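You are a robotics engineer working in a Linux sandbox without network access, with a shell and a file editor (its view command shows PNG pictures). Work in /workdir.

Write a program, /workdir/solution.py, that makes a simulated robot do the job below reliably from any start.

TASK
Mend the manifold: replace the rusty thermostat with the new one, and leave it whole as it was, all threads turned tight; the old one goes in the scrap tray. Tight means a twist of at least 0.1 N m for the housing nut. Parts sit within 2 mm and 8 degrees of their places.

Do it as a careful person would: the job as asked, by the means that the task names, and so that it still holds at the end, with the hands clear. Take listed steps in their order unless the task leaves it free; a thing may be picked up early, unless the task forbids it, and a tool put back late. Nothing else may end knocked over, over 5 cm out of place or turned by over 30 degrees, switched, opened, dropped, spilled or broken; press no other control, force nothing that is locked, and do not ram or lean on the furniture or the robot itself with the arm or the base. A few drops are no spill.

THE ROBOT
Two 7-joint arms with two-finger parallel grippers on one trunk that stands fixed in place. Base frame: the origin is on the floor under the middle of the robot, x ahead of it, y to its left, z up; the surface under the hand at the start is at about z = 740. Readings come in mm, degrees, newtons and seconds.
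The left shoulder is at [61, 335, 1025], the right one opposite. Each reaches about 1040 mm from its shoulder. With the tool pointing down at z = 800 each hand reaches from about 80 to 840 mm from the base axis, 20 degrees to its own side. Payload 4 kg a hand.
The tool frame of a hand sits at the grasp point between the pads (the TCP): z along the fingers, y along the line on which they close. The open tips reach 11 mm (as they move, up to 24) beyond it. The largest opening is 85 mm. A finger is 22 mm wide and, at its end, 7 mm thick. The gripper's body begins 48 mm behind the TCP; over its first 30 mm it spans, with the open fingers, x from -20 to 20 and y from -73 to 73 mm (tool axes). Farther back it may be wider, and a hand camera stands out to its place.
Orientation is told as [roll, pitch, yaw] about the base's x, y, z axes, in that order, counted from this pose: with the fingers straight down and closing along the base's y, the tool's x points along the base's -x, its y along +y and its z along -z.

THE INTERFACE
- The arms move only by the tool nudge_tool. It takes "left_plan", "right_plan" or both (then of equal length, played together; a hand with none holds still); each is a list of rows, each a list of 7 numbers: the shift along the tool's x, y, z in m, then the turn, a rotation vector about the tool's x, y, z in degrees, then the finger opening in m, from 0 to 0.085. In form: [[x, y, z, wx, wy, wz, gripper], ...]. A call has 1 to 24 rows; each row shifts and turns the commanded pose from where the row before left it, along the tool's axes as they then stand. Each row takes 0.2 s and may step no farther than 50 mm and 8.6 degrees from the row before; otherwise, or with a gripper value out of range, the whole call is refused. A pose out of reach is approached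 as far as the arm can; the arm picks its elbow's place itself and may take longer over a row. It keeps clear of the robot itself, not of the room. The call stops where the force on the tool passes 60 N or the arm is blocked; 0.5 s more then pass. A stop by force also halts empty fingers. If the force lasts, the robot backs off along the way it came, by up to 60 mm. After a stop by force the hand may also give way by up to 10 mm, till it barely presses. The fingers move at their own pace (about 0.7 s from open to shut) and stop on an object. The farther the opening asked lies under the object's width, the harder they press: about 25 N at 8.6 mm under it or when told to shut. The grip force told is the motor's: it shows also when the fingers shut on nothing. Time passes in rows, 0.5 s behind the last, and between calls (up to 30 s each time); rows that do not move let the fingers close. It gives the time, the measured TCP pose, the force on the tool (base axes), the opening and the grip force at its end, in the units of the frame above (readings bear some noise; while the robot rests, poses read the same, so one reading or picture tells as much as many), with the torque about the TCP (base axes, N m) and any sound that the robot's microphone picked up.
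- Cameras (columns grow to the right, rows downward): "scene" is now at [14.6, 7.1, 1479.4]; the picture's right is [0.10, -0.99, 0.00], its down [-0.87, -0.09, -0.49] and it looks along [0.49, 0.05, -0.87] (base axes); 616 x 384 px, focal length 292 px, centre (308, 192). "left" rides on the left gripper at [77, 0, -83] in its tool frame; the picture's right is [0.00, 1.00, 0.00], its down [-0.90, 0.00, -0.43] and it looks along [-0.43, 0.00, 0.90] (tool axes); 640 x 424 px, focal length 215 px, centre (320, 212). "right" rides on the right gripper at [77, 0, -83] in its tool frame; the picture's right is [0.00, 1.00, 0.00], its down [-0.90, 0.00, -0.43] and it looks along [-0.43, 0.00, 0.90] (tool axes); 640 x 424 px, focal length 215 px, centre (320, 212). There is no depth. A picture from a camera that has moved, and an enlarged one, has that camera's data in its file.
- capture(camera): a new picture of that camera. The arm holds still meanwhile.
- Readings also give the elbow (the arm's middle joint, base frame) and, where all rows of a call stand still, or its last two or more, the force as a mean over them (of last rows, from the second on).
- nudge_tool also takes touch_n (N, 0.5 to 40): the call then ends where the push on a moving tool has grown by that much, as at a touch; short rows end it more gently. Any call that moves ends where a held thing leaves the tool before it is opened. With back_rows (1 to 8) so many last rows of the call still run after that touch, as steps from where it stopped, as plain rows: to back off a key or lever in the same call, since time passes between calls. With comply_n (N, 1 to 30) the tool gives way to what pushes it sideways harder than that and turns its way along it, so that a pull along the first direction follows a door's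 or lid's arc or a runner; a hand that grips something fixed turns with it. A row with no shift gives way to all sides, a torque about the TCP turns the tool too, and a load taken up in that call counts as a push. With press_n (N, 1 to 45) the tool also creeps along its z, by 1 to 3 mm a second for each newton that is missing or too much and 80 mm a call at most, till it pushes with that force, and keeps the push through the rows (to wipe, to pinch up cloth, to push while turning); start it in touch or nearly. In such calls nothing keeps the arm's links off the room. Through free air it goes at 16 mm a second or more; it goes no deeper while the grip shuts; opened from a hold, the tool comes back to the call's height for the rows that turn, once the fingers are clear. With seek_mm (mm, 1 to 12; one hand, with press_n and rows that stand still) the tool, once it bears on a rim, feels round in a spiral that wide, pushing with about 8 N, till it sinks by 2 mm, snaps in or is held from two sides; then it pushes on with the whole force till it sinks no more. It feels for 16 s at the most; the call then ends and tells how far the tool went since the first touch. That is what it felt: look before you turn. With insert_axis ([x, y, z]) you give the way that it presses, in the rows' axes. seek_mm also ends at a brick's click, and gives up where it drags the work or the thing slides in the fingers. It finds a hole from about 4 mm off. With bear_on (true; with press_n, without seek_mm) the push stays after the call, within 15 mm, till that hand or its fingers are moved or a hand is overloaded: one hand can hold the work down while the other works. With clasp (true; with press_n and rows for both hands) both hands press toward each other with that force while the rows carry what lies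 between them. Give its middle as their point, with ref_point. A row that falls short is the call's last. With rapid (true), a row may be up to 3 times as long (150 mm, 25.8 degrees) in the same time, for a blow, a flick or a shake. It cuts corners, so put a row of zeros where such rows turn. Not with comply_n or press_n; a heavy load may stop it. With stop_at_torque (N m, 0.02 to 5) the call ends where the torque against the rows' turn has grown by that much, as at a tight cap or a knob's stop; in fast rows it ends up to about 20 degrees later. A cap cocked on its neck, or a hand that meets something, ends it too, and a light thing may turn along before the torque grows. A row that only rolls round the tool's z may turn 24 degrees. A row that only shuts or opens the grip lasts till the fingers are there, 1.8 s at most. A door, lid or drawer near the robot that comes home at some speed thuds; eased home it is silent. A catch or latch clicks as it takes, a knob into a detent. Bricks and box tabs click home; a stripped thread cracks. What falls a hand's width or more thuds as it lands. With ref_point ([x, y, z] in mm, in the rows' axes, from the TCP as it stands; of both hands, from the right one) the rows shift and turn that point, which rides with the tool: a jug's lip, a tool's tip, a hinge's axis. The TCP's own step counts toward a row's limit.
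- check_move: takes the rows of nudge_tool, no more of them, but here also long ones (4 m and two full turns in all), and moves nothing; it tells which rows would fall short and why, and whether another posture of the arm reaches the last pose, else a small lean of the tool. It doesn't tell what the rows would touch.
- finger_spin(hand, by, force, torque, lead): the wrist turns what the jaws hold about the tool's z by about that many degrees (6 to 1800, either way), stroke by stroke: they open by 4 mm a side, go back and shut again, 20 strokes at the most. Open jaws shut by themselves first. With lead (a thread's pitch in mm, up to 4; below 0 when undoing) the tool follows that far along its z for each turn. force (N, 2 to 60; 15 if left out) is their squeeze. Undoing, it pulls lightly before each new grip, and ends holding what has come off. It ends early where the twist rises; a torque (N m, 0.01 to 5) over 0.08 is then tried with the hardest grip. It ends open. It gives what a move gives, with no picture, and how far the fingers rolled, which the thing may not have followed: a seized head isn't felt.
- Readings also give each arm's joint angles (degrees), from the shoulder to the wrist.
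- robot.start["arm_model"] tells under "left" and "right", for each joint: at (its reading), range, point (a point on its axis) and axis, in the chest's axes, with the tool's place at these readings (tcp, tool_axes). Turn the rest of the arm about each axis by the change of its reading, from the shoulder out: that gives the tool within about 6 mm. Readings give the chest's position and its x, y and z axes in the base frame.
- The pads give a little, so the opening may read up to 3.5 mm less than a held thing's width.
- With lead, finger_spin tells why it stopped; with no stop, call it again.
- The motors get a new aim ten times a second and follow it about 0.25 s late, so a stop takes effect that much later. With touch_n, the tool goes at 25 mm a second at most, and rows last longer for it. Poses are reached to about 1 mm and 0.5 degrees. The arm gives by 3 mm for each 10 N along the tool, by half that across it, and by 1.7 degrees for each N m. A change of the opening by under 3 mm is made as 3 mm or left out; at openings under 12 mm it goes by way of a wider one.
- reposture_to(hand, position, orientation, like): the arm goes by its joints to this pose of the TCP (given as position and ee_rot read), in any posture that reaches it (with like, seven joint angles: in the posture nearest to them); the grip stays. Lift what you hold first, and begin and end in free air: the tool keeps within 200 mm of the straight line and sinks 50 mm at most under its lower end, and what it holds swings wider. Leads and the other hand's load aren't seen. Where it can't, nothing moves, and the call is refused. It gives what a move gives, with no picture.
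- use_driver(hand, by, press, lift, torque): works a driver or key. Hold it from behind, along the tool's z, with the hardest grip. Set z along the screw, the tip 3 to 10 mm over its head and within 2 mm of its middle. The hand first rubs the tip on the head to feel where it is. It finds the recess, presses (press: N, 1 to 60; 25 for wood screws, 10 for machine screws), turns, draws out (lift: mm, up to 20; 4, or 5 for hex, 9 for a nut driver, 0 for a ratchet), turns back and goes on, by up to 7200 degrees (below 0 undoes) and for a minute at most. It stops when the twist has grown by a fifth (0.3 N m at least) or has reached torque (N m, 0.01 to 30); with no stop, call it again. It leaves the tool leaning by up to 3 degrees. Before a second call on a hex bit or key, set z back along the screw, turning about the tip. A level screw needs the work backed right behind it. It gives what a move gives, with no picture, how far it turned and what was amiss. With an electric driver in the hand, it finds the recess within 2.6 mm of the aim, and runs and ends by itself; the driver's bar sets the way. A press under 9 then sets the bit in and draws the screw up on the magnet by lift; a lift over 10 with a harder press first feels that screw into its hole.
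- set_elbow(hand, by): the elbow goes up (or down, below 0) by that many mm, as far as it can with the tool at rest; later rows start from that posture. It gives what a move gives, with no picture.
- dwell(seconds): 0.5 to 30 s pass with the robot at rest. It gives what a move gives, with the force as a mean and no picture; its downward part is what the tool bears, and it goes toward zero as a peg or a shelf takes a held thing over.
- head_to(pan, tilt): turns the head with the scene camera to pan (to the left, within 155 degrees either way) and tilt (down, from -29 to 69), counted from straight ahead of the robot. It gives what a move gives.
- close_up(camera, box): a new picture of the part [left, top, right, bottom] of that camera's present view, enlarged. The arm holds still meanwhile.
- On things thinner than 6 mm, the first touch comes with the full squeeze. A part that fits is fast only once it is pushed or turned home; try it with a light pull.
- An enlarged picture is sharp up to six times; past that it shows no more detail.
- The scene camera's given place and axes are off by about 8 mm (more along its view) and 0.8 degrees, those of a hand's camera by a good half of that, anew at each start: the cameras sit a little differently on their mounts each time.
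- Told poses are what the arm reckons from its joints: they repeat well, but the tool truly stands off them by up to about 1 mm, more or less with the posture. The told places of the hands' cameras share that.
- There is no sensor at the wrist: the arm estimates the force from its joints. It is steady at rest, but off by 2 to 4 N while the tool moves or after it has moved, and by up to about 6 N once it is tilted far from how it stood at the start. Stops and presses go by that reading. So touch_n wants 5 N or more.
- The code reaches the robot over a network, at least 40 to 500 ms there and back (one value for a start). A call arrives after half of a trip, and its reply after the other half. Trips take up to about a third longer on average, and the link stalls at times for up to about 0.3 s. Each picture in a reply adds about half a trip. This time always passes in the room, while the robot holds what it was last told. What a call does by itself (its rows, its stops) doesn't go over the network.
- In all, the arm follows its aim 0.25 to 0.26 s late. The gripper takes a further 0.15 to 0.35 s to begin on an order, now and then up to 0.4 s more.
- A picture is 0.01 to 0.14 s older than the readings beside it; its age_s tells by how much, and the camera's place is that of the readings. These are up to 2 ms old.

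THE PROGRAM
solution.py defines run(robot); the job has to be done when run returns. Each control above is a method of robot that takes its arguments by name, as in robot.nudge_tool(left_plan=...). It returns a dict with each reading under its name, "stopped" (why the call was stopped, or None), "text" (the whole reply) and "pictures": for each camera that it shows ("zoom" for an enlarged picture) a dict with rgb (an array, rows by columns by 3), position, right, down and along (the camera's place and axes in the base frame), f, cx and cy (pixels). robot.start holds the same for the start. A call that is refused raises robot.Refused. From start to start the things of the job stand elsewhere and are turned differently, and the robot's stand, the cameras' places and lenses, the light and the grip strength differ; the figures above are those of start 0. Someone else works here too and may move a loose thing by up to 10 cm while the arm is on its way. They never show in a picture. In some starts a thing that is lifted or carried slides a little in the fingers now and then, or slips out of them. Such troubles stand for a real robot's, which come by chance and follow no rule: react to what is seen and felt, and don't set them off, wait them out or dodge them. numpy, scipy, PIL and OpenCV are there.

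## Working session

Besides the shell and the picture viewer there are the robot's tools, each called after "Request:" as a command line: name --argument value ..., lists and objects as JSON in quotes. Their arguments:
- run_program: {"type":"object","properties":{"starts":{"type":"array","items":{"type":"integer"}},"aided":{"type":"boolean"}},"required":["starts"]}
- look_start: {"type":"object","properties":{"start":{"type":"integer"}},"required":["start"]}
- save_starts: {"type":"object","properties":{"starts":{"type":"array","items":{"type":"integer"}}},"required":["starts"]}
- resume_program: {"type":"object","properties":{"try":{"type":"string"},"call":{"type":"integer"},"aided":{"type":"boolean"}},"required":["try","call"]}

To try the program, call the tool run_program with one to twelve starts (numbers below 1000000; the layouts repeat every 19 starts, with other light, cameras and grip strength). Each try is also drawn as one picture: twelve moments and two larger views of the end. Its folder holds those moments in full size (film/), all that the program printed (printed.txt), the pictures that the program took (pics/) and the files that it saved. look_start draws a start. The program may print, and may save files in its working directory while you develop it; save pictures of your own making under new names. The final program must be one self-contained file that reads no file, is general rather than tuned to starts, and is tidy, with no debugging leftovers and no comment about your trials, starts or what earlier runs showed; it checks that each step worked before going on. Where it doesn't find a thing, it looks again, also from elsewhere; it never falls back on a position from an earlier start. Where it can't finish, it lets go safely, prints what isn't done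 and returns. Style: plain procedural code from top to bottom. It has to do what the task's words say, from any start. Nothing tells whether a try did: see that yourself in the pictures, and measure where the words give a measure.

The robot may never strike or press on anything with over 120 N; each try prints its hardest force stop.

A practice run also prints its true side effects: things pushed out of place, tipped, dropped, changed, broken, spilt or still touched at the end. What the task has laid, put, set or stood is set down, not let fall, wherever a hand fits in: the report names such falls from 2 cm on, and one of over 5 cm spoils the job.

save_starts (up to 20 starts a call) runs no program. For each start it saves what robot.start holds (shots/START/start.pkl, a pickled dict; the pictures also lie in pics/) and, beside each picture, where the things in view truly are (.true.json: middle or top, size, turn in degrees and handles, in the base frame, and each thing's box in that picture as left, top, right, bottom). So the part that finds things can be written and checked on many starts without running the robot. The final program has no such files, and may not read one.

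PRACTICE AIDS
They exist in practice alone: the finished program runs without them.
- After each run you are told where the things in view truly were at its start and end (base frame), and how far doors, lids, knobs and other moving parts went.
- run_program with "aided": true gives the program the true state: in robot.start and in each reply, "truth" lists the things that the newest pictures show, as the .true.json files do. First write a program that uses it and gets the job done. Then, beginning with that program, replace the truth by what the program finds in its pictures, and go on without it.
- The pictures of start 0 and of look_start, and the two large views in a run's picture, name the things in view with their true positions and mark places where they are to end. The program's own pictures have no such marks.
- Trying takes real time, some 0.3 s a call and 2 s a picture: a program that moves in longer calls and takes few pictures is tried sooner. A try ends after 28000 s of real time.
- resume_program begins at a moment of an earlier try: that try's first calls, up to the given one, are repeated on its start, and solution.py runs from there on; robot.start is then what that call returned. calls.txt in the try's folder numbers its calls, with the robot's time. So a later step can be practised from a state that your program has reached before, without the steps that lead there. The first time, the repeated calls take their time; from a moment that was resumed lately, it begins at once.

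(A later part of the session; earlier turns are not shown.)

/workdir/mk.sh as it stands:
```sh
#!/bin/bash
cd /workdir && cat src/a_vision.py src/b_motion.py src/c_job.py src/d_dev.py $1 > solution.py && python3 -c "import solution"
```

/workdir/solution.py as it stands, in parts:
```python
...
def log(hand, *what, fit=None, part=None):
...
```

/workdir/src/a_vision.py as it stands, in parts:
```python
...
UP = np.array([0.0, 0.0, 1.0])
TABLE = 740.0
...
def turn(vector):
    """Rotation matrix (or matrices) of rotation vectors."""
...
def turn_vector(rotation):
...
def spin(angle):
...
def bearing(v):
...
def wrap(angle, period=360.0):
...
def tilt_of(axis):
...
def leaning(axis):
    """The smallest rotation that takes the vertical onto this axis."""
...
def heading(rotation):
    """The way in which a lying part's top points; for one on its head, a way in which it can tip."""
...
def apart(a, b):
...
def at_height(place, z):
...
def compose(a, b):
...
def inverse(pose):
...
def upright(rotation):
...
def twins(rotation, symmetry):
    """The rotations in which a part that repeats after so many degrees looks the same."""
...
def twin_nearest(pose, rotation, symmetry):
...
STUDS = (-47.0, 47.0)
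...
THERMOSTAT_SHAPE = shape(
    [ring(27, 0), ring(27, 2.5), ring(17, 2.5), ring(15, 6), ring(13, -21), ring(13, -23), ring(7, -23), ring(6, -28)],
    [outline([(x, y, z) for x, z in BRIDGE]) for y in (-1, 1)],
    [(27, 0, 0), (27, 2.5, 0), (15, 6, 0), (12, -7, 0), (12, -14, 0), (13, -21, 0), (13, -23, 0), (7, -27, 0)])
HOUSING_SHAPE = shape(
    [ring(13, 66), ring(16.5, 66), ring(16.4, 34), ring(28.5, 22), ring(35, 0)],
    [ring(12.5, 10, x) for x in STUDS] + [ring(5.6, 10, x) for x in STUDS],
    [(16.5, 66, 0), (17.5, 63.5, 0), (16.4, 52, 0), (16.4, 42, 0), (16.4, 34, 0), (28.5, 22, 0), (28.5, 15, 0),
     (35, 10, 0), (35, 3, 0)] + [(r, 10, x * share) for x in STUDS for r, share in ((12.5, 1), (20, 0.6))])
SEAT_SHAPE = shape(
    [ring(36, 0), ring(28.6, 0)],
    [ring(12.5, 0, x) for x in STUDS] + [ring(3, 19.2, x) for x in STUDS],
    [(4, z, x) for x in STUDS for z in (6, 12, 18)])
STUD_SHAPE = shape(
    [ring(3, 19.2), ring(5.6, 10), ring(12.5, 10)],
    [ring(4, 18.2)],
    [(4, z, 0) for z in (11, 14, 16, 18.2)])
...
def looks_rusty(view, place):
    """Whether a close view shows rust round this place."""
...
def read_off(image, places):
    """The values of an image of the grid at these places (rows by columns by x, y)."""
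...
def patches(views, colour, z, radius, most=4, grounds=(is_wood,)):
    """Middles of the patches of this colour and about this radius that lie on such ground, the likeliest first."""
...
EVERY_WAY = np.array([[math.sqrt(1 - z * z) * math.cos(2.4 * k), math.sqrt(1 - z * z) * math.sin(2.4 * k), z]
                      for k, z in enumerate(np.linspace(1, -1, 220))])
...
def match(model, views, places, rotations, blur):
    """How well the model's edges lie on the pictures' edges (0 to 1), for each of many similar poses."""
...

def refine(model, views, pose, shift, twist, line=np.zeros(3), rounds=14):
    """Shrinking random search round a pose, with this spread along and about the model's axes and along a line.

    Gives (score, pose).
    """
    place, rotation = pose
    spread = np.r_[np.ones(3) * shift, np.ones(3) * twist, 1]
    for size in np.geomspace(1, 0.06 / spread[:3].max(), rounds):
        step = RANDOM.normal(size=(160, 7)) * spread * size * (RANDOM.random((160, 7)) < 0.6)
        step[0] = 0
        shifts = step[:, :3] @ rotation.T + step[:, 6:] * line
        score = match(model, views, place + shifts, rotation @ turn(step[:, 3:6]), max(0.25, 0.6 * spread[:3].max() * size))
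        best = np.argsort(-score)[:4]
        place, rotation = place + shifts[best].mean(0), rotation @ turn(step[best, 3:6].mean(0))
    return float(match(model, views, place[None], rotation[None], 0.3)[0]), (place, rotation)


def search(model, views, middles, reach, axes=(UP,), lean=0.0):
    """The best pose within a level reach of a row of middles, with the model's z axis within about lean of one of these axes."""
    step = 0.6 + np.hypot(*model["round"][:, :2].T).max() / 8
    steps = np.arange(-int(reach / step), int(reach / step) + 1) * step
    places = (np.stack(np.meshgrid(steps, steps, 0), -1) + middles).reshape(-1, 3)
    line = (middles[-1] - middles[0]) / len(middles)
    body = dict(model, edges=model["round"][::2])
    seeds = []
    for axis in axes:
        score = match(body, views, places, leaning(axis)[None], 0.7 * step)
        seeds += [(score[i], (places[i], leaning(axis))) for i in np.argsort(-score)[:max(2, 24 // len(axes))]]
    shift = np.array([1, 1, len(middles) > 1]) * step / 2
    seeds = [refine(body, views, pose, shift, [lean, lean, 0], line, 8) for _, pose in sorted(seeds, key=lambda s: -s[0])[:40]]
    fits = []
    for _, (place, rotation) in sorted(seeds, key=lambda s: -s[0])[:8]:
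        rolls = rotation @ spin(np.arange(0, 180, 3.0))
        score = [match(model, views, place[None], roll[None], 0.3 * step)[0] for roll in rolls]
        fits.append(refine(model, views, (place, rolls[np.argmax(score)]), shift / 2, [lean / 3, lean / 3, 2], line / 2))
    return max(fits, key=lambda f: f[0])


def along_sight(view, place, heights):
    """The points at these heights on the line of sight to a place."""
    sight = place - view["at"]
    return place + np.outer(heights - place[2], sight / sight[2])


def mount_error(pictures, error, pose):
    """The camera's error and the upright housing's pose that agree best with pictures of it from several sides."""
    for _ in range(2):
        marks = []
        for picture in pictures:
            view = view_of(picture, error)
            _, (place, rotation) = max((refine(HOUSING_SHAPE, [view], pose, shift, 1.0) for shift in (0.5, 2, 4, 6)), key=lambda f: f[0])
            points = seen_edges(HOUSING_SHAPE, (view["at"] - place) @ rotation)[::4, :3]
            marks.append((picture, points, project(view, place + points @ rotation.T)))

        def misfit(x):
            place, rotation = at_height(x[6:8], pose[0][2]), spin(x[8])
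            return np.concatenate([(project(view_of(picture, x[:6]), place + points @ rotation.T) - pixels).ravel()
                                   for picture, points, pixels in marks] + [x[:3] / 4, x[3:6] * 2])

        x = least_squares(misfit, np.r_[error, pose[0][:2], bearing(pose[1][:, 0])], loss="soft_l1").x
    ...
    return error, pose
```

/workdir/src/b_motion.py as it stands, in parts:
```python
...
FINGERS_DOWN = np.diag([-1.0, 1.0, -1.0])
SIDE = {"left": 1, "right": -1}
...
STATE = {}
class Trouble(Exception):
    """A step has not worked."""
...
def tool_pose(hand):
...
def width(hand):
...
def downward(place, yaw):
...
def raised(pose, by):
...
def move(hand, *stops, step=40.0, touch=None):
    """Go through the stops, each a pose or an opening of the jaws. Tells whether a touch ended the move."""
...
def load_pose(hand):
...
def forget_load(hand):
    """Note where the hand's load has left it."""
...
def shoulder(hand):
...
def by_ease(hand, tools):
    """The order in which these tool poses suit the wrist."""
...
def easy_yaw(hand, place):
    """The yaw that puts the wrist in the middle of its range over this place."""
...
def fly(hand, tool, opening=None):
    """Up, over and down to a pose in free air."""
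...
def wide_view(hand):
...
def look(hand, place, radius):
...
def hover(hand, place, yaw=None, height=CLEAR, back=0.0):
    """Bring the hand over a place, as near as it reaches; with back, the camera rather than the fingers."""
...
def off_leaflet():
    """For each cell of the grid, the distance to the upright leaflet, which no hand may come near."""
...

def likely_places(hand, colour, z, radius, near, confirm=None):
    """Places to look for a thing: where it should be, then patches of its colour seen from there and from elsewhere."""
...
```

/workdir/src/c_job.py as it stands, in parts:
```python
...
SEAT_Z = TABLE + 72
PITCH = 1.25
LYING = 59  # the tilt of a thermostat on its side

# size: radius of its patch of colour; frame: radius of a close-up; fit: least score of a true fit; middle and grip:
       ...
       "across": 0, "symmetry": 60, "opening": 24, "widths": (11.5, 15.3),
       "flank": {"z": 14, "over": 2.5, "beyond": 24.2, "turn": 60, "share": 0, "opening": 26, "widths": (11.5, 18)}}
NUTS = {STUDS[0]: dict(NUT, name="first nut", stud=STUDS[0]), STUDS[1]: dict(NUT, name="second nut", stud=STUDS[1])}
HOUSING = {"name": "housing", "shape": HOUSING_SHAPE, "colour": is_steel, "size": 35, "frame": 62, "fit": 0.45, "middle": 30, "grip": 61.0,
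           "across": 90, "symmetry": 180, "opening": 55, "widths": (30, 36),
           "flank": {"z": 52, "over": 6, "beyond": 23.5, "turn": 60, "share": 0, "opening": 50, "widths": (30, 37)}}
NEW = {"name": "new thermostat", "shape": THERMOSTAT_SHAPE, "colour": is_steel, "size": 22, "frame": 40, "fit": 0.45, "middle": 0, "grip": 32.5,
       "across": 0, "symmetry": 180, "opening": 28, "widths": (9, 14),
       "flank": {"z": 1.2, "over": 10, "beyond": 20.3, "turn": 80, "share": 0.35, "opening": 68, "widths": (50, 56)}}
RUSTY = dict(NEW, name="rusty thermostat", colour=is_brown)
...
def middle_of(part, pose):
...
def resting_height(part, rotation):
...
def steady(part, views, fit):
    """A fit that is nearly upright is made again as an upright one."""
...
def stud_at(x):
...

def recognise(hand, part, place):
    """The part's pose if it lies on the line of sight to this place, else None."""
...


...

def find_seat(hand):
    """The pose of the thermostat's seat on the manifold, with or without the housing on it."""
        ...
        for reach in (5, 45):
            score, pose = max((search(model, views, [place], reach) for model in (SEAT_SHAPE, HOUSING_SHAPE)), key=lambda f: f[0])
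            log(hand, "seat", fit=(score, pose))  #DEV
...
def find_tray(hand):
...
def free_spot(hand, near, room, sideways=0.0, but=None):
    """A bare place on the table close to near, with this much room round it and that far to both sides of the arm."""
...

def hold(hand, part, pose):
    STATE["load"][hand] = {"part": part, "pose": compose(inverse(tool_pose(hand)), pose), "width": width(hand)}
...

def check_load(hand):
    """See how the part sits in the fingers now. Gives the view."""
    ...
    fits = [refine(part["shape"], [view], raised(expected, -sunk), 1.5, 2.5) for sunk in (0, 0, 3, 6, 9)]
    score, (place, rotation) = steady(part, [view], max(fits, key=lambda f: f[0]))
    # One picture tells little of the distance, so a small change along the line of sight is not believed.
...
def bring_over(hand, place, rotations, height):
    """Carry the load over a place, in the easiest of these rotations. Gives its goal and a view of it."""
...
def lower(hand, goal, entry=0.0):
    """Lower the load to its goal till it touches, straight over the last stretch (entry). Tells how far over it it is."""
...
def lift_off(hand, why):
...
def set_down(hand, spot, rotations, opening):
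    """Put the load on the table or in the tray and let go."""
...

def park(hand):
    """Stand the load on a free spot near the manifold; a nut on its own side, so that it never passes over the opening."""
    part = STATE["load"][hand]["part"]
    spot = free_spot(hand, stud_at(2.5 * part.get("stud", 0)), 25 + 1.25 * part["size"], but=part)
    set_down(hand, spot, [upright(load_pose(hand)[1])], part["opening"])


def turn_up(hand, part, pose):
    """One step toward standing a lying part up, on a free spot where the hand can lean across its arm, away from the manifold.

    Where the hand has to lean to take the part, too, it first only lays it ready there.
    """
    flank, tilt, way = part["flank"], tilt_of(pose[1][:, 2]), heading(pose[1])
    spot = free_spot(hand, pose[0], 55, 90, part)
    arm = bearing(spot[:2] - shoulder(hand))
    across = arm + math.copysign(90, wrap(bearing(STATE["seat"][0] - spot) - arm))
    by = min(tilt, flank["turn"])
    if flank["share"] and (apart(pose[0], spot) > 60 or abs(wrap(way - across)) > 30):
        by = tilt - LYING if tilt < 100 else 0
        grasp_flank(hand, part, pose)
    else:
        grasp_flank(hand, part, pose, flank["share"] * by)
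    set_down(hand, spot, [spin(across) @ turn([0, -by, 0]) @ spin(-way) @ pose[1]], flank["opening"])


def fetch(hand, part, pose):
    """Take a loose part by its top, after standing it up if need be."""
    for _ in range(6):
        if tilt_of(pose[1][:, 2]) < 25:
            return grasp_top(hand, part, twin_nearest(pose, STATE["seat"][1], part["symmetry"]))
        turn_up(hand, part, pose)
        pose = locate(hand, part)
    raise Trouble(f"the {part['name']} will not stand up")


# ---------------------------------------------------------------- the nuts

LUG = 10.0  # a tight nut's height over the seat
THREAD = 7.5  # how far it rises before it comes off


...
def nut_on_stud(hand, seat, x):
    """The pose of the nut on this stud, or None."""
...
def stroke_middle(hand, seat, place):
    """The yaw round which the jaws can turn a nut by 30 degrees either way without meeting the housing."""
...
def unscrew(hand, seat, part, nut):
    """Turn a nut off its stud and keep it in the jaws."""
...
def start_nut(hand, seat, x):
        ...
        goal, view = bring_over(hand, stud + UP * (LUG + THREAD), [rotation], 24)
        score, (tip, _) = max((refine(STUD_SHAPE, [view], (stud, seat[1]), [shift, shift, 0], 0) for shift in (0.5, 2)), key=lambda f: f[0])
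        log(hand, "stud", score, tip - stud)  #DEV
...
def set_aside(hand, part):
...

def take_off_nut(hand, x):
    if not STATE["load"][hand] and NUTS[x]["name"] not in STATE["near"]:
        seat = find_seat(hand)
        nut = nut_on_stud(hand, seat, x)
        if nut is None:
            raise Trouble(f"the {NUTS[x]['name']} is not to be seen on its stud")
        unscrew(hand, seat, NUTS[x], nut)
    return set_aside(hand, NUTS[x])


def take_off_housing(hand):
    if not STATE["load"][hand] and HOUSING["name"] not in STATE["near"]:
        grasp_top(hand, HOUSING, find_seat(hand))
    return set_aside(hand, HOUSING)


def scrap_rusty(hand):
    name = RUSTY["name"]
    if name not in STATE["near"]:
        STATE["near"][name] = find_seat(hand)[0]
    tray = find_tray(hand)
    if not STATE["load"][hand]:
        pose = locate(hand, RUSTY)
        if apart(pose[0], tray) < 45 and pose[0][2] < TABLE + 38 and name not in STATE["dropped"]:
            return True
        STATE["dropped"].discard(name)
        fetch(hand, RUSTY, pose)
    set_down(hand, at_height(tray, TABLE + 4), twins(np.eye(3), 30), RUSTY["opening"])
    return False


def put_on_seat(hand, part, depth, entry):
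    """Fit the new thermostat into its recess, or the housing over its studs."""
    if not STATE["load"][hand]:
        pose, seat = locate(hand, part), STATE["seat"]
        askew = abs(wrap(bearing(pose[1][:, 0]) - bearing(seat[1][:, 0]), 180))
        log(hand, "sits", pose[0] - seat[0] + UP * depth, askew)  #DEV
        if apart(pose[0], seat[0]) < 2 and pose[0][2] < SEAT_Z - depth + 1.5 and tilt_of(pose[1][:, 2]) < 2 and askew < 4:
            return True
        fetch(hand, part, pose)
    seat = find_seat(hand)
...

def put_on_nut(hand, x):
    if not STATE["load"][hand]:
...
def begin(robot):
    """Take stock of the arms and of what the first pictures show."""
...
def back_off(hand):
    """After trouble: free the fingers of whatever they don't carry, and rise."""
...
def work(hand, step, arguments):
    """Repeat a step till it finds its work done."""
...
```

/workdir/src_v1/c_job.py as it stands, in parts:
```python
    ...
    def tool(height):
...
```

View /workdir/tmp/m.png

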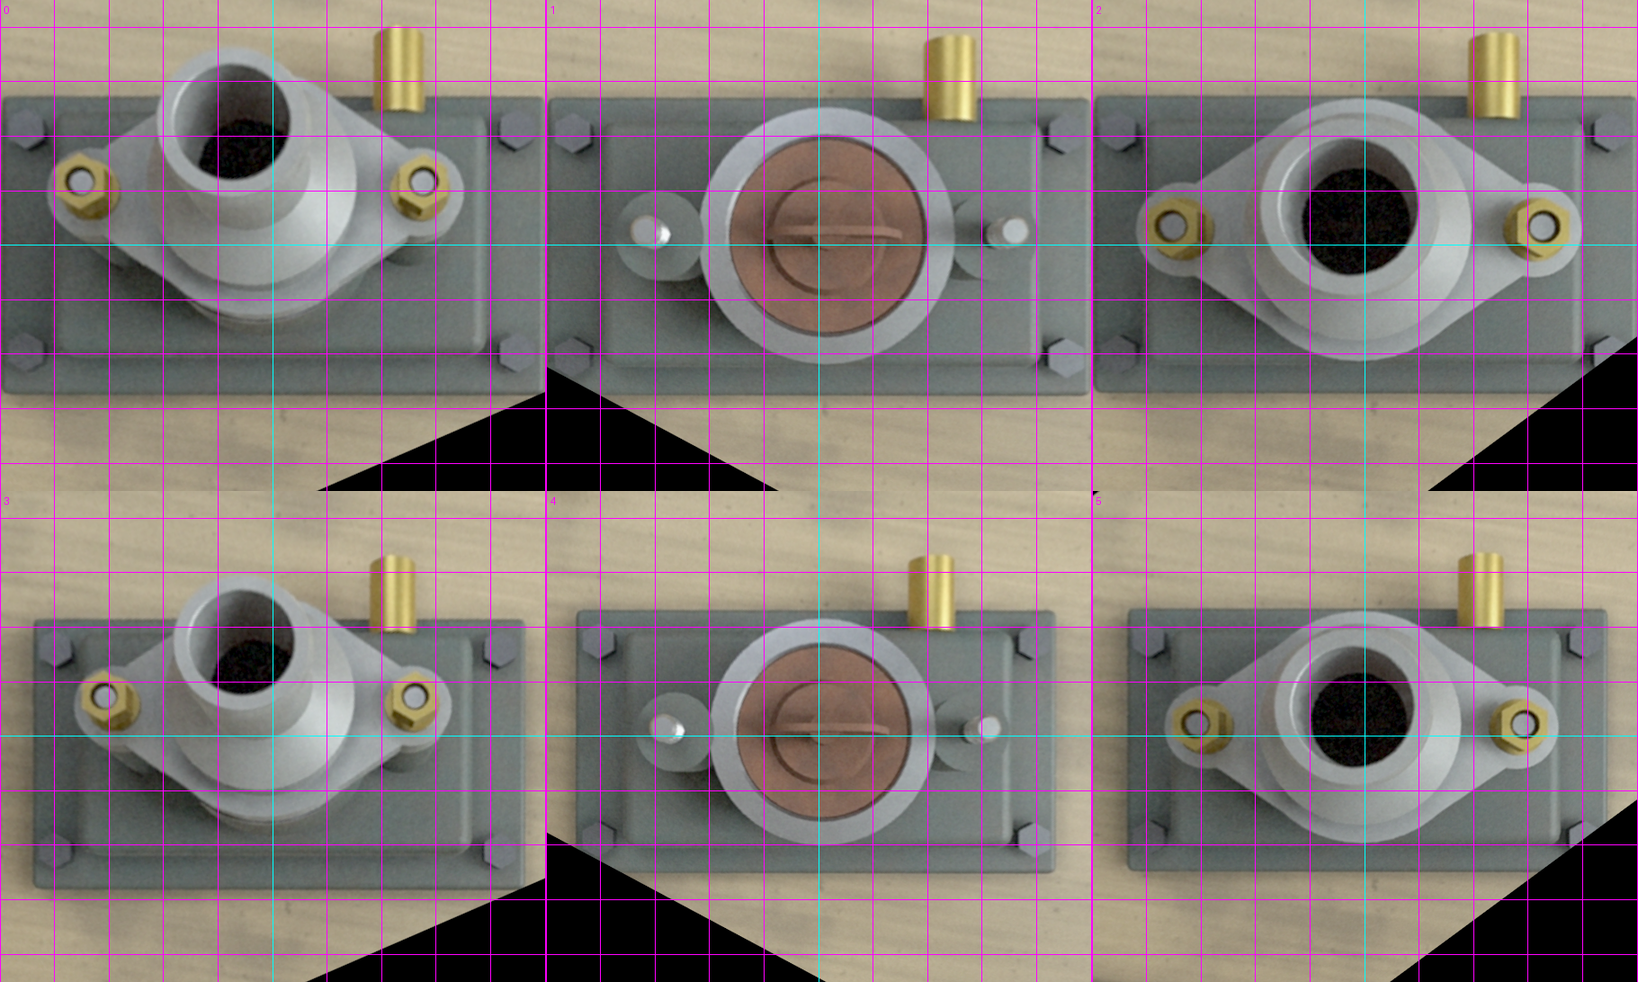

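```bash
cd /workdir && cp -r src src_v2 && python3 - <<'E'
import re
a=open('src/a_vision.py').read()
old=a[a.index('def search(model'):a.index('def along_sight')]
new='''def search(model, views, middles, reach, axes=(UP,), lean=0.0, middle=0.0):
    """The best pose with the model's middle within a level reach of a row of places, and its z axis within about lean of one of these axes."""
    step = 0.6 + np.hypot(*model["round"][:, :2].T).max() / 8
    steps = np.arange(-int(reach / step), int(reach / step) + 1) * step
    places = (np.stack(np.meshgrid(steps, steps, 0), -1) + middles).reshape(-1, 3)
    line = (middles[-1] - middles[0]) / len(middles)
    body = dict(model, edges=model["round"][::2])
    seeds = []
    for axis in axes:
        score = match(body, views, places - axis * middle, leaning(axis)[None], 0.7 * step)
        seeds += [(score[i], (places[i] - axis * middle, leaning(axis))) for i in np.argsort(-score)[:max(2, 24 // len(axes))]]
    shift = np.array([1, 1, len(middles) > 1]) * step / 2
    seeds = [refine(body, views, pose, shift, [lean, lean, 0], line, 8) for _, pose in best_first(seeds)[:40]]
    fits = []
    for _, (place, rotation) in best_first(seeds)[:8]:
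        rolls = rotation @ spin(np.arange(0, 180, 3.0))
        score = [match(model, views, place[None], roll[None], 0.3 * step)[0] for roll in rolls]
        fits.append(refine(model, views, (place, rolls[np.argmax(score)]), shift / 2, [lean / 3, lean / 3, 2], line / 2))
    return best_first(fits)[0]


'''
a=a.replace(old,new)
a=a.replace('''def refine(model, views''','''def best_first(fits):
    return sorted(fits, key=lambda fit: -fit[0])


def refine(model, views''')
a=a.replace('''max((refine(HOUSING_SHAPE, [view], pose, shift, 1.0) for shift in (0.5, 2, 4, 6)), key=lambda f: f[0])''','''best_first(refine(HOUSING_SHAPE, [view], pose, shift, 1.0) for shift in (0.5, 2, 4, 6))[0]''')
open('src/a_vision.py','w').write(a)

b=open('src/b_motion.py').read()
old=b[b.index('def likely_places'):]
new='''def likely_places(hand, colour, z, radius, near, sift=None):
    """Places to look for a thing: where it should be, then patches of its colour seen from there and from elsewhere.

    With sift, which picks from the patches by their shape, they may also lie on the manifold or in the tray.
    """
    if near is not None:
        yield near
    room = off_leaflet()
    grounds = (is_wood, is_dark_green, is_red) if sift else (is_wood,)
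    for lookout in ([] if near is None else [near]) + [(x, y * SIDE[hand]) for y in (150, 380, -80) for x in (360, 500)]:
        yaw = easy_yaw(hand, lookout)
        for by in (0, -75, 75):
            hover(hand, lookout, yaw + by, TABLE + 320)
            places = [place for place in patches([wide_view(hand)], colour, z, radius, 4, grounds) if apart(place, shoulder(hand)) < 760]
            places = sift(places) if sift else places
            log(hand, "lookout", lookout, by, places)  #DEV
            yield from (place for place in places if read_off(room, place[None, None, :2]) > 20)
'''
b=b.replace(old,new)
open('src/b_motion.py','w').write(b)

c=open('src/c_job.py').read()
old=c[c.index('def recognise'):c.index('def find_seat')]
new='''def recognise(part, views, middles, reach):
    """The part's best fit near a row of places: (score, pose), with no score if it is the other thermostat or the other nut."""
    fits = [search(part["shape"], views, middles, reach, lean=2, middle=part["middle"])]
    if fits[0][0] < part["fit"] + 0.18:
        fits.append(search(part["shape"], views, middles, reach, EVERY_WAY, 5, part["middle"]))
    score, pose = steady(part, views, best_first(fits)[0])
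    log(STATE["working"], "recognise", len(views), part["name"], fits[0][0], fit=(score, pose), part=part)  #DEV
    other_thermostat = part["shape"] is THERMOSTAT_SHAPE and looks_rusty(views[-1], pose[0]) != (part is RUSTY)
    other_nut = "stud" in part and apart(pose[0], stud_at(-part["stud"])) < 8 and pose[0][2] > SEAT_Z
    return 0 if other_thermostat or other_nut else score, pose


def glimpse(part, view, place):
    """The part's best fit in one view, anywhere on the line of sight to a place: (score, its middle)."""
    score, pose = recognise(part, [view], along_sight(view, place, np.linspace(TABLE + 5, SEAT_Z + 45, 12)), 8 + part["size"] / 2)
    return score, middle_of(part, pose)


def locate(hand, part):
    """A loose part's pose, however it lies. It has to look right from two sides."""
    def sift(places):
        fits = [glimpse(part, look(hand, place, part["frame"] + 20), place) for place in places]
        return [place for score, place in best_first(fits) if score > part["fit"] - 0.05]

    for place in likely_places(hand, part["colour"], TABLE + part["size"], part["size"], STATE["near"].get(part["name"]), sift):
        yaw, first = easy_yaw(hand, place), None
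        for by in (0, 70, -70):
            hover(hand, place, yaw + by)
            view = look(hand, place, part["frame"] + 20)
            if first:
                score, pose = recognise(part, [first, view], along_sight(first, place, place[2] + np.linspace(-20, 20, 17)), 2 + part["size"] / 4)
                if score > part["fit"]:
                    STATE["near"][part["name"]] = middle_of(part, pose)
                    return pose
            score, middle = glimpse(part, view, place)
            if score > part["fit"] - 0.05:
                first, place = view, middle
            elif by and not first:
                break
    raise Trouble(f"the {part['name']} is nowhere to be seen")


'''
c=c.replace(old,new)
c=c.replace('''max((search(model, views, [place], reach) for model in (SEAT_SHAPE, HOUSING_SHAPE)), key=lambda f: f[0])''','''best_first(search(model, views, [place], reach) for model in (SEAT_SHAPE, HOUSING_SHAPE))[0]''')

old=c[c.index('def hold(hand'):c.index('def check_load')]
new='''# Rounded blocks (x, y, half length, half width, radius, height), mirrored about both axes of the seat or the housing.
MANIFOLD_BLOCKS = [(0, 0, 100, 55, 0, -60), (90, 41, 0, 0, 8, -54), (0, 0, 72, 40, 0, -31), (45, 0, 8, 70, 0, -35),
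                   (0, 0, 0, 0, 36, 0), (47, 0, 0, 0, 13, 0), (47, 0, 0, 0, 5, 20)]
HOUSING_BLOCKS = [(0, 0, 0, 0, 35, 10), (0, 0, 28, 0, 22, 10), (47, 0, 0, 0, 13, 10), (0, 0, 0, 0, 29, 28), (0, 0, 0, 0, 18, 66)]


def tips_beyond(opening):
    return 24.2 - 13.2 * (opening / 85) ** 3


def headroom(part, tool, opening):
    """By how much the fingers, body and camera of a hand that reaches for this part stay over the manifold and the housing."""
    half, tips = opening / 2, tips_beyond(opening)
    fingers = [(x, half + y, z) for x in (-11, 0, 11) for y, z in ((0, tips), (7, tips), (14, -5), (22, -15), (30, -25))]
    body = [(x, y, -48) for x in (-20, 0, 20) for y in range(0, 76, 5)] + [(x, y, -65) for x in range(-40, 101, 10) for y in (0, 12, 25)]
    points = np.array(fingers + body)
    points = tool[0] + np.vstack([points, points * [1, -1, 1]]) @ tool[1].T
    things = [(STATE["seat"], MANIFOLD_BLOCKS)]
    if part is not HOUSING:
        things.append(((STATE["near"].get(HOUSING["name"], STATE["seat"][0] + UP * 30) - UP * 30, STATE["seat"][1]), HOUSING_BLOCKS))
    room = 100.0
    for (origin, axes), blocks in things:
        local = (points - origin) @ axes
        for x, y, length, breadth, radius, height in blocks:
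            over = np.linalg.norm(np.maximum(np.abs(np.abs(local[:, :2]) - [x, y]) - [length, breadth], 0), axis=1) < radius + 1.5
            room = min([room, *(local[over, 2] - height)])
    return room


def on_top(part, pose):
    """Tool poses that take a standing part from above."""
    place = pose[0] + pose[1][:, 2] * part["grip"]
    return [(place, twin @ spin(part["across"]) @ FINGERS_DOWN) for twin in twins(pose[1], part["symmetry"])]


def on_flank(part, pose, lean=0.0, yaws=(180,)):
    """Tool poses that take a lying part across its level diameter; at yaw 180 the camera is on the side of the part's top."""
    flank = part["flank"]
    tips = at_height(pose[0] + pose[1][:, 2] * flank["z"], pose[0][2] - resting_height(part, pose[1]) + flank["over"])
    rotations = [spin(heading(pose[1])) @ turn([0, lean, 0]) @ spin(yaw) @ FINGERS_DOWN for yaw in yaws]
    return [(tips - rotation[:, 2] * flank["beyond"], rotation) for rotation in rotations]


def any_way(part, pose):
    """Tool poses that pinch a nut however it lies, with the middle or an edge of the pads."""
    place = at_height(middle_of(part, pose), pose[0][2] - resting_height(part, pose[1]) + 27.5)
    return [downward(place + spin(yaw)[:, 0] * off, yaw) for yaw in range(0, 360, 15) for off in (0, -6, 6)]


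def hold(hand, part, pose):
    STATE["load"][hand] = {"part": part, "pose": compose(inverse(tool_pose(hand)), pose), "width": width(hand)}
    STATE["dropped"].discard(part["name"])


def let_go(hand, opening, back=35):
    forget_load(hand)
    place, rotation = STATE["aim"][hand]
    move(hand, opening, (place - rotation[:, 2] * back, rotation), step=12)


def grasp(hand, part, pose, tools, opening, widths):
    """Take a part with the easiest of these tool poses that has room, after a last look from close by."""
    rooms = [min(headroom(part, tool, opening), 1) for tool in tools]
    if max(rooms) < -15:
        raise Trouble(f"there is no room for the hand at the {part['name']}")
    choices = [k for k in by_ease(hand, tools) if rooms[k] > max(rooms) - 1][:3]
    place, rotation = tools[choices[STATE["misses"] % len(choices)]]
    fly(hand, (place - rotation[:, 2] * 45, rotation), opening)
    views = [look(hand, middle_of(part, pose), part["frame"])]
    score, seen = steady(part, views, best_first(refine(part["shape"], views, pose, shift, 2) for shift in (0.5, 1, 2.5))[0])
    log(hand, "last look", max(rooms), fit=(score, seen), part=part)  #DEV
    if score < part["fit"] - 0.1:
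        STATE["misses"] += 1
        raise Trouble(f"the {part['name']} is no longer where it was")
    place, rotation = place + seen[0] - pose[0], spin(turn_vector(seen[1] @ pose[1].T)[2]) @ rotation
    move(hand, (place - rotation[:, 2] * 30, rotation))
    blocked = move(hand, (place, rotation), step=5, touch=10)
    if not blocked:
        move(hand, 0)
    log(hand, "grasp", blocked, tool_pose(hand)[0] - place)  #DEV
    if blocked or not widths[0] < width(hand) < widths[1]:
        STATE["misses"] += 1
        let_go(hand, opening, 45)
        raise Trouble(f"the jaws missed the {part['name']}")
    STATE["misses"] = 0
    hold(hand, part, seen)
    move(hand, raised(STATE["aim"][hand], 36), step=6)


'''
c=c.replace(old,new)
c=c.replace('''steady(part, [view], max(fits, key=lambda f: f[0]))''','''steady(part, [view], best_first(fits)[0])''')
c=c.replace('''max((refine(STUD_SHAPE, [view], (stud, seat[1]), [shift, shift, 0], 0) for shift in (0.5, 2)), key=lambda f: f[0])''','''best_first(refine(STUD_SHAPE, [view], (stud, seat[1]), [shift, shift, 0], 0) for shift in (0.5, 2))[0]''')

old=c[c.index('def park(hand'):c.index('# ---------------------------------------------------------------- the nuts')]
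new='''def park(hand):
    """Set the load on a free spot near the manifold; a nut on its own side, so that it never passes over the opening."""
    part, rotation = STATE["load"][hand]["part"], load_pose(hand)[1]
    spot = free_spot(hand, stud_at(2.5 * part.get("stud", 0)), 25 + 1.25 * part["size"], but=part)
    set_down(hand, spot, [upright(rotation) if tilt_of(rotation[:, 2]) < 25 else rotation], max(part["opening"], width(hand) + 10))


def turn_up(hand, part, pose):
    """One step toward standing a lying part up, on a free spot where the hand can lean across its arm, away from the manifold.

    Where the hand has no room, or has to lean to take the part too, it first only lays it ready there.
    """
    flank, tilt, way = part["flank"], tilt_of(pose[1][:, 2]), heading(pose[1])
    spot = free_spot(hand, pose[0], 55, 90, part)
    arm = bearing(spot[:2] - shoulder(hand))
    across = arm + math.copysign(90, wrap(bearing(STATE["seat"][0] - spot) - arm))
    by = min(tilt, flank["turn"])
    tools = on_flank(part, pose, flank["share"] * by)
    ready = not flank["share"] or (apart(pose[0], spot) < 60 and abs(wrap(way - across)) < 30)
    if not ready or headroom(part, tools[0], flank["opening"]) < 0:
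        by = tilt - flank["lying"] if tilt < 100 else 0
        tools = on_flank(part, pose, 0, (0, 180))
    grasp(hand, part, pose, tools, flank["opening"], flank["widths"])
    set_down(hand, spot, [spin(across) @ turn([0, -by, 0]) @ spin(-way) @ pose[1]], flank["opening"])


def fetch(hand, part, pose):
    """Take a loose part by its top, after getting it out of a corner and standing it up if need be."""
    for _ in range(6):
        standing = tilt_of(pose[1][:, 2]) < 25
        pose = twin_nearest(pose, STATE["seat"][1], part["symmetry"])
        tools = on_top(part, pose) if standing else on_flank(part, pose)
        if "stud" in part and max(headroom(part, tool, 26) for tool in tools) < 0:
            grasp(hand, part, pose, any_way(part, pose), 24, (9, 20))
            park(hand)
        elif standing:
            return grasp(hand, part, pose, tools, part["opening"], part["widths"])
        else:
            turn_up(hand, part, pose)
        pose = locate(hand, part)
    raise Trouble(f"the {part['name']} will not stand up")


'''
c=c.replace(old,new)
c=c.replace('LYING = 59  # the tilt of a thermostat on its side\n','')
c=c.replace('''"flank": {"z": 14, "over": 2.5,''','''"flank": {"lying": 98, "z": 14, "over": 2.5,''')
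c=c.replace('''"flank": {"z": 52, "over": 6,''','''"flank": {"lying": 106, "z": 52, "over": 6,''')
c=c.replace('''"flank": {"z": 1.2, "over": 10,''','''"flank": {"lying": 59, "z": 1.2, "over": 10,''')

old=c[c.index('def take_off_nut'):c.index('def put_on_nut')]
new='''def take_off_nut(hand, x):
    part = NUTS[x]
    if not STATE["load"][hand] and apart(STATE["near"].get(part["name"], stud_at(x)), stud_at(x)) < 20:
        seat = find_seat(hand)
        nut = nut_on_stud(hand, seat, x)
        if nut is not None:
            unscrew(hand, seat, part, nut)
        elif part["name"] not in STATE["near"]:
            raise Trouble(f"the {part['name']} is not to be seen on its stud")
    return set_aside(hand, part)


def take_off_housing(hand):
    if not STATE["load"][hand] and HOUSING["name"] not in STATE["near"]:
        fetch(hand, HOUSING, find_seat(hand))
    return set_aside(hand, HOUSING)


def scrap_rusty(hand):
    if RUSTY["name"] not in STATE["near"]:
        STATE["near"][RUSTY["name"]] = find_seat(hand)[0]
    tray = find_tray(hand)
    if not STATE["load"][hand]:
        pose = locate(hand, RUSTY)
        if apart(pose[0], tray) < 45 and pose[0][2] < TABLE + 38 and RUSTY["name"] not in STATE["dropped"]:
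            return True
        fetch(hand, RUSTY, pose)
    set_down(hand, at_height(tray, TABLE + 4), twins(np.eye(3), 30), RUSTY["opening"])
    return False


def put_on_seat(hand, part, depth, entry):
    """Fit the new thermostat into its recess, or the housing over its studs."""
    if not STATE["load"][hand]:
        pose, seat = locate(hand, part), STATE["seat"]
        askew = abs(wrap(bearing(pose[1][:, 0]) - bearing(seat[1][:, 0]), 180))
        log(hand, "sits", pose[0] - seat[0] + UP * depth, askew)  #DEV
        home = apart(pose[0], seat[0]) < 2 and pose[0][2] < SEAT_Z - depth + 1.5 and tilt_of(pose[1][:, 2]) < 2 and askew < 4
        if home and part["name"] not in STATE["dropped"]:
            return True
        fetch(hand, part, pose)
    seat = find_seat(hand)
    goal, _ = bring_over(hand, seat[0] - UP * depth, [seat[1]] if part is HOUSING else twins(seat[1], 180), entry + 22)
    if abs(lower(hand, goal, entry)) > 2:
        lift_off(hand, f"the {part['name']} has not gone home")
    let_go(hand, part["opening"])
    return False


'''
c=c.replace(old,new)
open('src/c_job.py','w').write(c)
E
./mk.sh && python3 -c "import ast;ast.parse(open('solution.py').read())" && grep -n "key=lambda f" solution.py
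cat > e2.py <<'E'


def truths(name):
    return [(t["centre"], t["tilt"]) for t in STATE["reading"].get("truth", []) if t["name"] == name and "centre" in t]


def run(robot):
    begin(robot)
    hand = "right"
    work(hand, calibrate, ())
    x = STUDS[0]; part = NUTS[x]
    seat = find_seat(hand)
    unscrew(hand, seat, part, nut_on_stud(hand, seat, x))
    rng = np.random.default_rng(int(abs(seat[0][0] * 100)))
    def regain(hand):
        if not STATE["load"][hand]:
            if apart(STATE["near"][part["name"]], stud_at(x)) < 20:
                seat = find_seat(hand); nut = nut_on_stud(hand, seat, x)
                if nut is not None:
                    unscrew(hand, seat, part, nut); return True
            pose = locate(hand, part)
            print("  found", np.round((middle_of(part, pose) - STATE["seat"][0]) @ STATE["seat"][1] + UP * 72), "tilt", round(tilt_of(pose[1][:, 2])))
            fetch(hand, part, pose)
        return True
    for k in range(6):
        r = [0, 0, 6, 15, 30, 45][k]; a = rng.uniform(-100, 100) + 180
        z = [865, 915, 925, 925, 925, 925][k]
        off = STATE["seat"][1] @ (spin(a)[:, 0] * r)
        yaw = stroke_middle(hand, STATE["seat"], stud_at(x))
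        try:
            fly(hand, downward(at_height(stud_at(x) + off, z), yaw))
            log(hand, "DROP", k, r, a, z)
            print("drop", k, np.round(spin(a)[:, 0] * r), z)
            move(hand, 20)
        except Trouble as t:
            pass
        back_off(hand)
        t0 = STATE["reading"]["clock"]
        ok = work(hand, regain, ())
        print("  regained" if ok else "  LOST", round(STATE["reading"]["clock"] - t0), "s")
        if not ok: break
    work(hand, withdraw, ())
E
./mk.sh e2.py
```

```text
307:    return sorted(fits, key=lambda fit: -fit[0])
```

Request:
run_program --starts '[0,1,3,8,11,16]' --aided true

```text
start 0: the program ran to its end; ended at 249 s after 102 calls; force stops 0; side effects: none; picture: runs/020_start0/film.png
truly, at the start (base frame, mm): water manifold middle [436.0, -94.0, 785.0], turned -57.0 degrees; thermostat middle [384.0, 294.0, 762.0], turned -149.0 degrees; thermostat housing middle [442.0, -90.0, 845.0], turned -57.0 degrees; housing nut middle [416.0, -51.0, 827.0], turned -57.0 degrees; housing nut middle [468.0, -129.0, 827.0], turned -57.0 degrees; scrap tray top [461.0, -308.0, 744.0], turned -92.0 degrees; spare part board middle [462.0, 241.0, 760.0], turned -56.0 degrees; thermostat leaflet middle [699.0, -4.0, 873.0], turned -80.0 degrees; scrap tray middle [461.0, -308.0, 754.0], turned -92.0 degrees
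truly, at the end (base frame, mm): water manifold middle [436.0, -94.0, 785.0], turned -57.0 degrees; thermostat middle [384.0, 294.0, 762.0], turned -149.0 degrees; thermostat housing middle [442.0, -90.0, 845.0], turned -57.0 degrees; housing nut middle [416.0, -51.0, 827.0], turned -56.0 degrees; housing nut middle [468.0, -129.0, 835.0], turned 93.0 degrees; scrap tray top [461.0, -308.0, 744.0], turned -92.0 degrees; scrap tray middle [461.0, -308.0, 754.0], turned -92.0 degrees; red plug middle [487.0, 567.0, 748.0], turned 0.0 degrees; spare part board middle [462.0, 241.0, 760.0], turned -56.0 degrees; red plug middle [522.0, 602.0, 748.0], turned 0.0 degrees; red plug middle [557.0, 572.0, 748.0], turned 0.0 degrees; red plug middle [592.0, 607.0, 748.0], turned 0.0 degrees; orange t-shirt middle [438.0, -720.0, 751.0], its own corners (two of the hem, then the upper outer ends) [[596.0, -674.0, 748.0], [596.0, -766.0, 750.0], [493.0, -820.0, 750.0], [493.0, -619.0, 750.0]], the middle of its top edge [621.0, -719.0, 742.0], 29% lying open; black plug middle [627.0, 617.0, 748.0], turned 0.0 degrees
drop 0 [-0.  0.  0.] 865
  regained 0 s
drop 1 [-0.  0.  0.] 915
  regained 0 s
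drop 2 [-3.  5.  0.] 925
  regained 0 s
drop 3 [-3. 15.  0.] 925
  regained 0 s
drop 4 [-25.  16.   0.] 925
  regained 0 s
drop 5 [-25.  37.   0.] 925
  regained 0 s

start 1: the program ran to its end; ended at 249 s after 104 calls; force stops 0; side effects: none; picture: runs/020_start1/film.png
truly, at the start (base frame, mm): water manifold middle [597.0, 12.0, 785.0], turned -82.0 degrees; thermostat middle [575.0, 295.0, 773.0], turned -162.0 degrees; thermostat housing middle [605.0, 13.0, 845.0], turned -82.0 degrees; housing nut middle [598.0, 60.0, 827.0], turned -82.0 degrees; housing nut middle [611.0, -33.0, 827.0], turned -82.0 degrees; scrap tray top [543.0, -306.0, 744.0], turned -99.0 degrees; scrap tray middle [543.0, -306.0, 754.0], turned -99.0 degrees; spare part board middle [519.0, 277.0, 760.0], turned -108.0 degrees
truly, at the end (base frame, mm): water manifold middle [597.0, 12.0, 785.0], turned -82.0 degrees; thermostat middle [575.0, 295.0, 773.0], turned -162.0 degrees; thermostat housing middle [605.0, 13.0, 845.0], turned -82.0 degrees; housing nut middle [598.0, 60.0, 827.0], turned -82.0 degrees; housing nut middle [611.0, -33.0, 835.0], turned -52.0 degrees; scrap tray top [543.0, -306.0, 744.0], turned -99.0 degrees; scrap tray middle [543.0, -306.0, 754.0], turned -99.0 degrees; spare part board middle [519.0, 277.0, 760.0], turned -108.0 degrees; red plug middle [587.0, 567.0, 748.0], turned 0.0 degrees; red plug middle [622.0, 602.0, 748.0], turned 0.0 degrees; red plug middle [657.0, 572.0, 748.0], turned 0.0 degrees
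drop 0 [-0.  0.  0.] 865
  regained 0 s
drop 1 [-0.  0.  0.] 915
  regained 0 s
drop 2 [-5.  4.  0.] 925
  regained 0 s
drop 3 [-14.   5.   0.] 925
  regained 0 s
drop 4 [-13.  27.   0.] 925
  regained 0 s
drop 5 [-2. 45.  0.] 925
  regained 0 s

start 3: the program ran to its end; ended at 239 s after 103 calls; force stops 0; side effects: none; picture: runs/020_start3/film.png
truly, at the start (base frame, mm): water manifold middle [368.0, -96.0, 785.0], turned -92.0 degrees; thermostat middle [391.0, 247.0, 774.0], turned -122.0 degrees; thermostat housing middle [375.0, -96.0, 845.0], turned -92.0 degrees; housing nut middle [377.0, -49.0, 827.0], turned -92.0 degrees; housing nut middle [374.0, -143.0, 827.0], turned -92.0 degrees; scrap tray top [410.0, -349.0, 744.0], turned -99.0 degrees; thermostat leaflet middle [631.0, -64.0, 873.0], turned -80.0 degrees; scrap tray middle [410.0, -349.0, 754.0], turned -99.0 degrees; spare part board middle [365.0, 280.0, 760.0], turned -84.0 degrees
truly, at the end (base frame, mm): water manifold middle [368.0, -96.0, 785.0], turned -92.0 degrees; thermostat middle [391.0, 247.0, 774.0], turned -122.0 degrees; thermostat housing middle [375.0, -96.0, 845.0], turned -92.0 degrees; housing nut middle [377.0, -49.0, 827.0], turned -92.0 degrees; housing nut middle [374.0, -143.0, 835.0], turned 118.0 degrees; scrap tray top [410.0, -349.0, 744.0], turned -99.0 degrees; scrap tray middle [410.0, -349.0, 754.0], turned -99.0 degrees; red plug middle [437.0, 567.0, 748.0], turned 0.0 degrees; spare part board middle [365.0, 280.0, 760.0], turned -84.0 degrees; red plug middle [507.0, 572.0, 748.0], turned 0.0 degrees; red plug middle [472.0, 602.0, 748.0], turned 0.0 degrees; red plug middle [542.0, 607.0, 748.0], turned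 0.0 degrees; black plug middle [577.0, 617.0, 748.0], turned 0.0 degrees; orange t-shirt middle [388.0, -720.0, 751.0], its own corners (two of the hem, then the upper outer ends) [[546.0, -674.0, 748.0], [546.0, -766.0, 750.0], [443.0, -820.0, 750.0], [443.0, -619.0, 750.0]], the middle of its top edge [571.0, -719.0, 742.0], 29% lying open
drop 0 [-0. -0.  0.] 865
  regained 0 s
drop 1 [-0.  0.  0.] 915
  regained 0 s
drop 2 [-3. -5.  0.] 925
  regained 0 s
drop 3 [ -3. -15.   0.] 925
  regained 0 s
drop 4 [-28. -11.   0.] 925
  regained 0 s
drop 5 [-44.   9.   0.] 925
  regained 0 s

start 8: the program ran to its end; ended at 238 s after 99 calls; force stops 0; side effects: none; picture: runs/020_start8/film.png
truly, at the start (base frame, mm): water manifold middle [311.0, 106.0, 785.0], turned -83.0 degrees; thermostat middle [480.0, 344.0, 763.0], turned -164.0 degrees; thermostat housing middle [318.0, 107.0, 845.0], turned -83.0 degrees; housing nut middle [312.0, 153.0, 827.0], turned -83.0 degrees; housing nut middle [324.0, 60.0, 827.0], turned -83.0 degrees; rusty thermostat middle [318.0, 107.0, 805.0], turned -83.0 degrees; scrap tray top [382.0, -242.0, 744.0], turned -86.0 degrees; thermostat leaflet middle [623.0, 85.0, 873.0], turned -81.0 degrees; spare part board middle [393.0, 358.0, 760.0], turned -92.0 degrees; scrap tray middle [382.0, -242.0, 754.0], turned -86.0 degrees
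truly, at the end (base frame, mm): water manifold middle [311.0, 106.0, 785.0], turned -83.0 degrees; thermostat middle [480.0, 344.0, 763.0], turned -164.0 degrees; thermostat housing middle [318.0, 107.0, 845.0], turned -83.0 degrees; housing nut middle [312.0, 153.0, 827.0], turned -83.0 degrees; housing nut middle [324.0, 60.0, 835.0], turned -113.0 degrees; rusty thermostat middle [318.0, 107.0, 805.0], turned -83.0 degrees; scrap tray top [382.0, -242.0, 744.0], turned -86.0 degrees; spare part board middle [393.0, 358.0, 760.0], turned -92.0 degrees; orange t-shirt middle [388.0, -620.0, 751.0], its own corners (two of the hem, then the upper outer ends) [[546.0, -574.0, 748.0], [546.0, -666.0, 750.0], [443.0, -720.0, 750.0], [443.0, -519.0, 750.0]], the middle of its top edge [571.0, -619.0, 742.0], 29% lying open; scrap tray middle [382.0, -242.0, 754.0], turned -86.0 degrees; red plug middle [437.0, 667.0, 748.0], turned 0.0 degrees; red plug middle [507.0, 672.0, 748.0], turned 0.0 degrees; red plug middle [472.0, 702.0, 748.0], turned 0.0 degrees
drop 0 [-0.  0.  0.] 865
  regained 0 s
drop 1 [-0. -0.  0.] 915
  regained 0 s
drop 2 [-6.  2.  0.] 925
  regained 0 s
drop 3 [-15.   0.   0.] 925
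  regained 0 s
drop 4 [-14. -26.   0.] 925
  regained 0 s
drop 5 [-40.  20.   0.] 925
  regained 0 s

start 11: the program ran to its end; ended at 237 s after 98 calls; force stops 0; side effects: none; picture: runs/020_start11/film.png
truly, at the start (base frame, mm): water manifold middle [429.0, -15.0, 785.0], turned -37.0 degrees; thermostat middle [401.0, 359.0, 777.0], turned -98.0 degrees; thermostat housing middle [433.0, -9.0, 845.0], turned -37.0 degrees; housing nut middle [396.0, 20.0, 827.0], turned -37.0 degrees; housing nut middle [471.0, -37.0, 827.0], turned -37.0 degrees; rusty thermostat middle [433.0, -9.0, 805.0], turned -37.0 degrees; scrap tray top [413.0, -267.0, 744.0], turned -101.0 degrees; spare part board middle [401.0, 359.0, 760.0], turned -98.0 degrees; thermostat leaflet middle [705.0, 48.0, 873.0], turned -83.0 degrees; scrap tray middle [413.0, -267.0, 754.0], turned -101.0 degrees
truly, at the end (base frame, mm): water manifold middle [429.0, -15.0, 785.0], turned -37.0 degrees; thermostat middle [401.0, 359.0, 777.0], turned -98.0 degrees; thermostat housing middle [433.0, -9.0, 845.0], turned -37.0 degrees; housing nut middle [396.0, 20.0, 827.0], turned -37.0 degrees; housing nut middle [471.0, -37.0, 835.0], turned -67.0 degrees; scrap tray top [413.0, -267.0, 744.0], turned -101.0 degrees; spare part board middle [401.0, 359.0, 760.0], turned -98.0 degrees; scrap tray middle [413.0, -267.0, 754.0], turned -101.0 degrees; orange t-shirt middle [438.0, -620.0, 751.0], its own corners (two of the hem, then the upper outer ends) [[595.0, -574.0, 748.0], [595.0, -666.0, 750.0], [493.0, -720.0, 750.0], [493.0, -519.0, 750.0]], the middle of its top edge [621.0, -620.0, 742.0], 29% lying open; red plug middle [487.0, 667.0, 748.0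], turned 0.0 degrees; red plug middle [557.0, 672.0, 748.0], turned 0.0 degrees; red plug middle [522.0, 702.0, 748.0], turned 0.0 degrees
drop 0 [-0.  0.  0.] 865
  regained 0 s
drop 1 [-0. -0.  0.] 915
  regained 0 s
drop 2 [-3. -5.  0.] 925
  regained 0 s
drop 3 [-11.  10.   0.] 925
  regained 0 s
drop 4 [  3. -30.   0.] 925
  regained 0 s
drop 5 [-18.  41.   0.] 925
  regained 0 s

start 16: the program ran to its end; ended at 266 s after 104 calls; force stops 0; side effects: none; picture: runs/020_start16/film.png
truly, at the start (base frame, mm): water manifold middle [359.0, -62.0, 785.0], turned -46.0 degrees; thermostat middle [413.0, 297.0, 774.0], turned -35.0 degrees; thermostat housing middle [365.0, -56.0, 845.0], turned -46.0 degrees; housing nut middle [332.0, -23.0, 827.0], turned -46.0 degrees; housing nut middle [397.0, -90.0, 827.0], turned -46.0 degrees; rusty thermostat middle [365.0, -56.0, 805.0], turned -46.0 degrees; scrap tray top [386.0, -318.0, 744.0], turned -114.0 degrees; thermostat leaflet middle [637.0, 43.0, 873.0], turned -84.0 degrees; scrap tray middle [386.0, -318.0, 754.0], turned -114.0 degrees; spare part board middle [383.0, 332.0, 760.0], turned -109.0 degrees
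truly, at the end (base frame, mm): water manifold middle [359.0, -62.0, 785.0], turned -46.0 degrees; thermostat middle [413.0, 297.0, 774.0], turned -35.0 degrees; thermostat housing middle [364.0, -57.0, 845.0], turned -46.0 degrees; housing nut middle [332.0, -23.0, 827.0], turned -46.0 degrees; housing nut middle [397.0, -90.0, 835.0], turned 164.0 degrees; scrap tray top [386.0, -318.0, 744.0], turned -114.0 degrees; spare part board middle [383.0, 332.0, 760.0], turned -109.0 degrees; scrap tray middle [386.0, -318.0, 754.0], turned -114.0 degrees; red plug middle [437.0, 617.0, 748.0], turned 0.0 degrees; red plug middle [507.0, 622.0, 748.0], turned 0.0 degrees; orange t-shirt middle [388.0, -670.0, 751.0], its own corners (two of the hem, then the upper outer ends) [[545.0, -624.0, 748.0], [545.0, -716.0, 750.0], [443.0, -770.0, 750.0], [443.0, -569.0, 750.0]], the middle of its top edge [571.0, -670.0, 742.0], 29% lying open; red plug middle [472.0, 652.0, 748.0], turned 0.0 degrees; red plug middle [542.0, 657.0, 748.0], turned 0.0 degrees; black plug middle [577.0, 667.0, 748.0], turned 0.0 degrees
drop 0 [-0. -0.  0.] 865
  regained 0 s
drop 1 [ 0. -0.  0.] 915
  regained 0 s
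drop 2 [-5. -3.  0.] 925
  regained 0 s
drop 3 [-11.  10.   0.] 925
  regained 0 s
drop 4 [-14.  26.   0.] 925
  regained 0 s
drop 5 [-25.  37.   0.] 925
  regained 0 s
```

```bash
cd /workdir && sed -i 's/            move(hand, 20)/            forget_load(hand); move(hand, 20)/' e2.py && ./mk.sh e2.py
```

```text
(no output)
```

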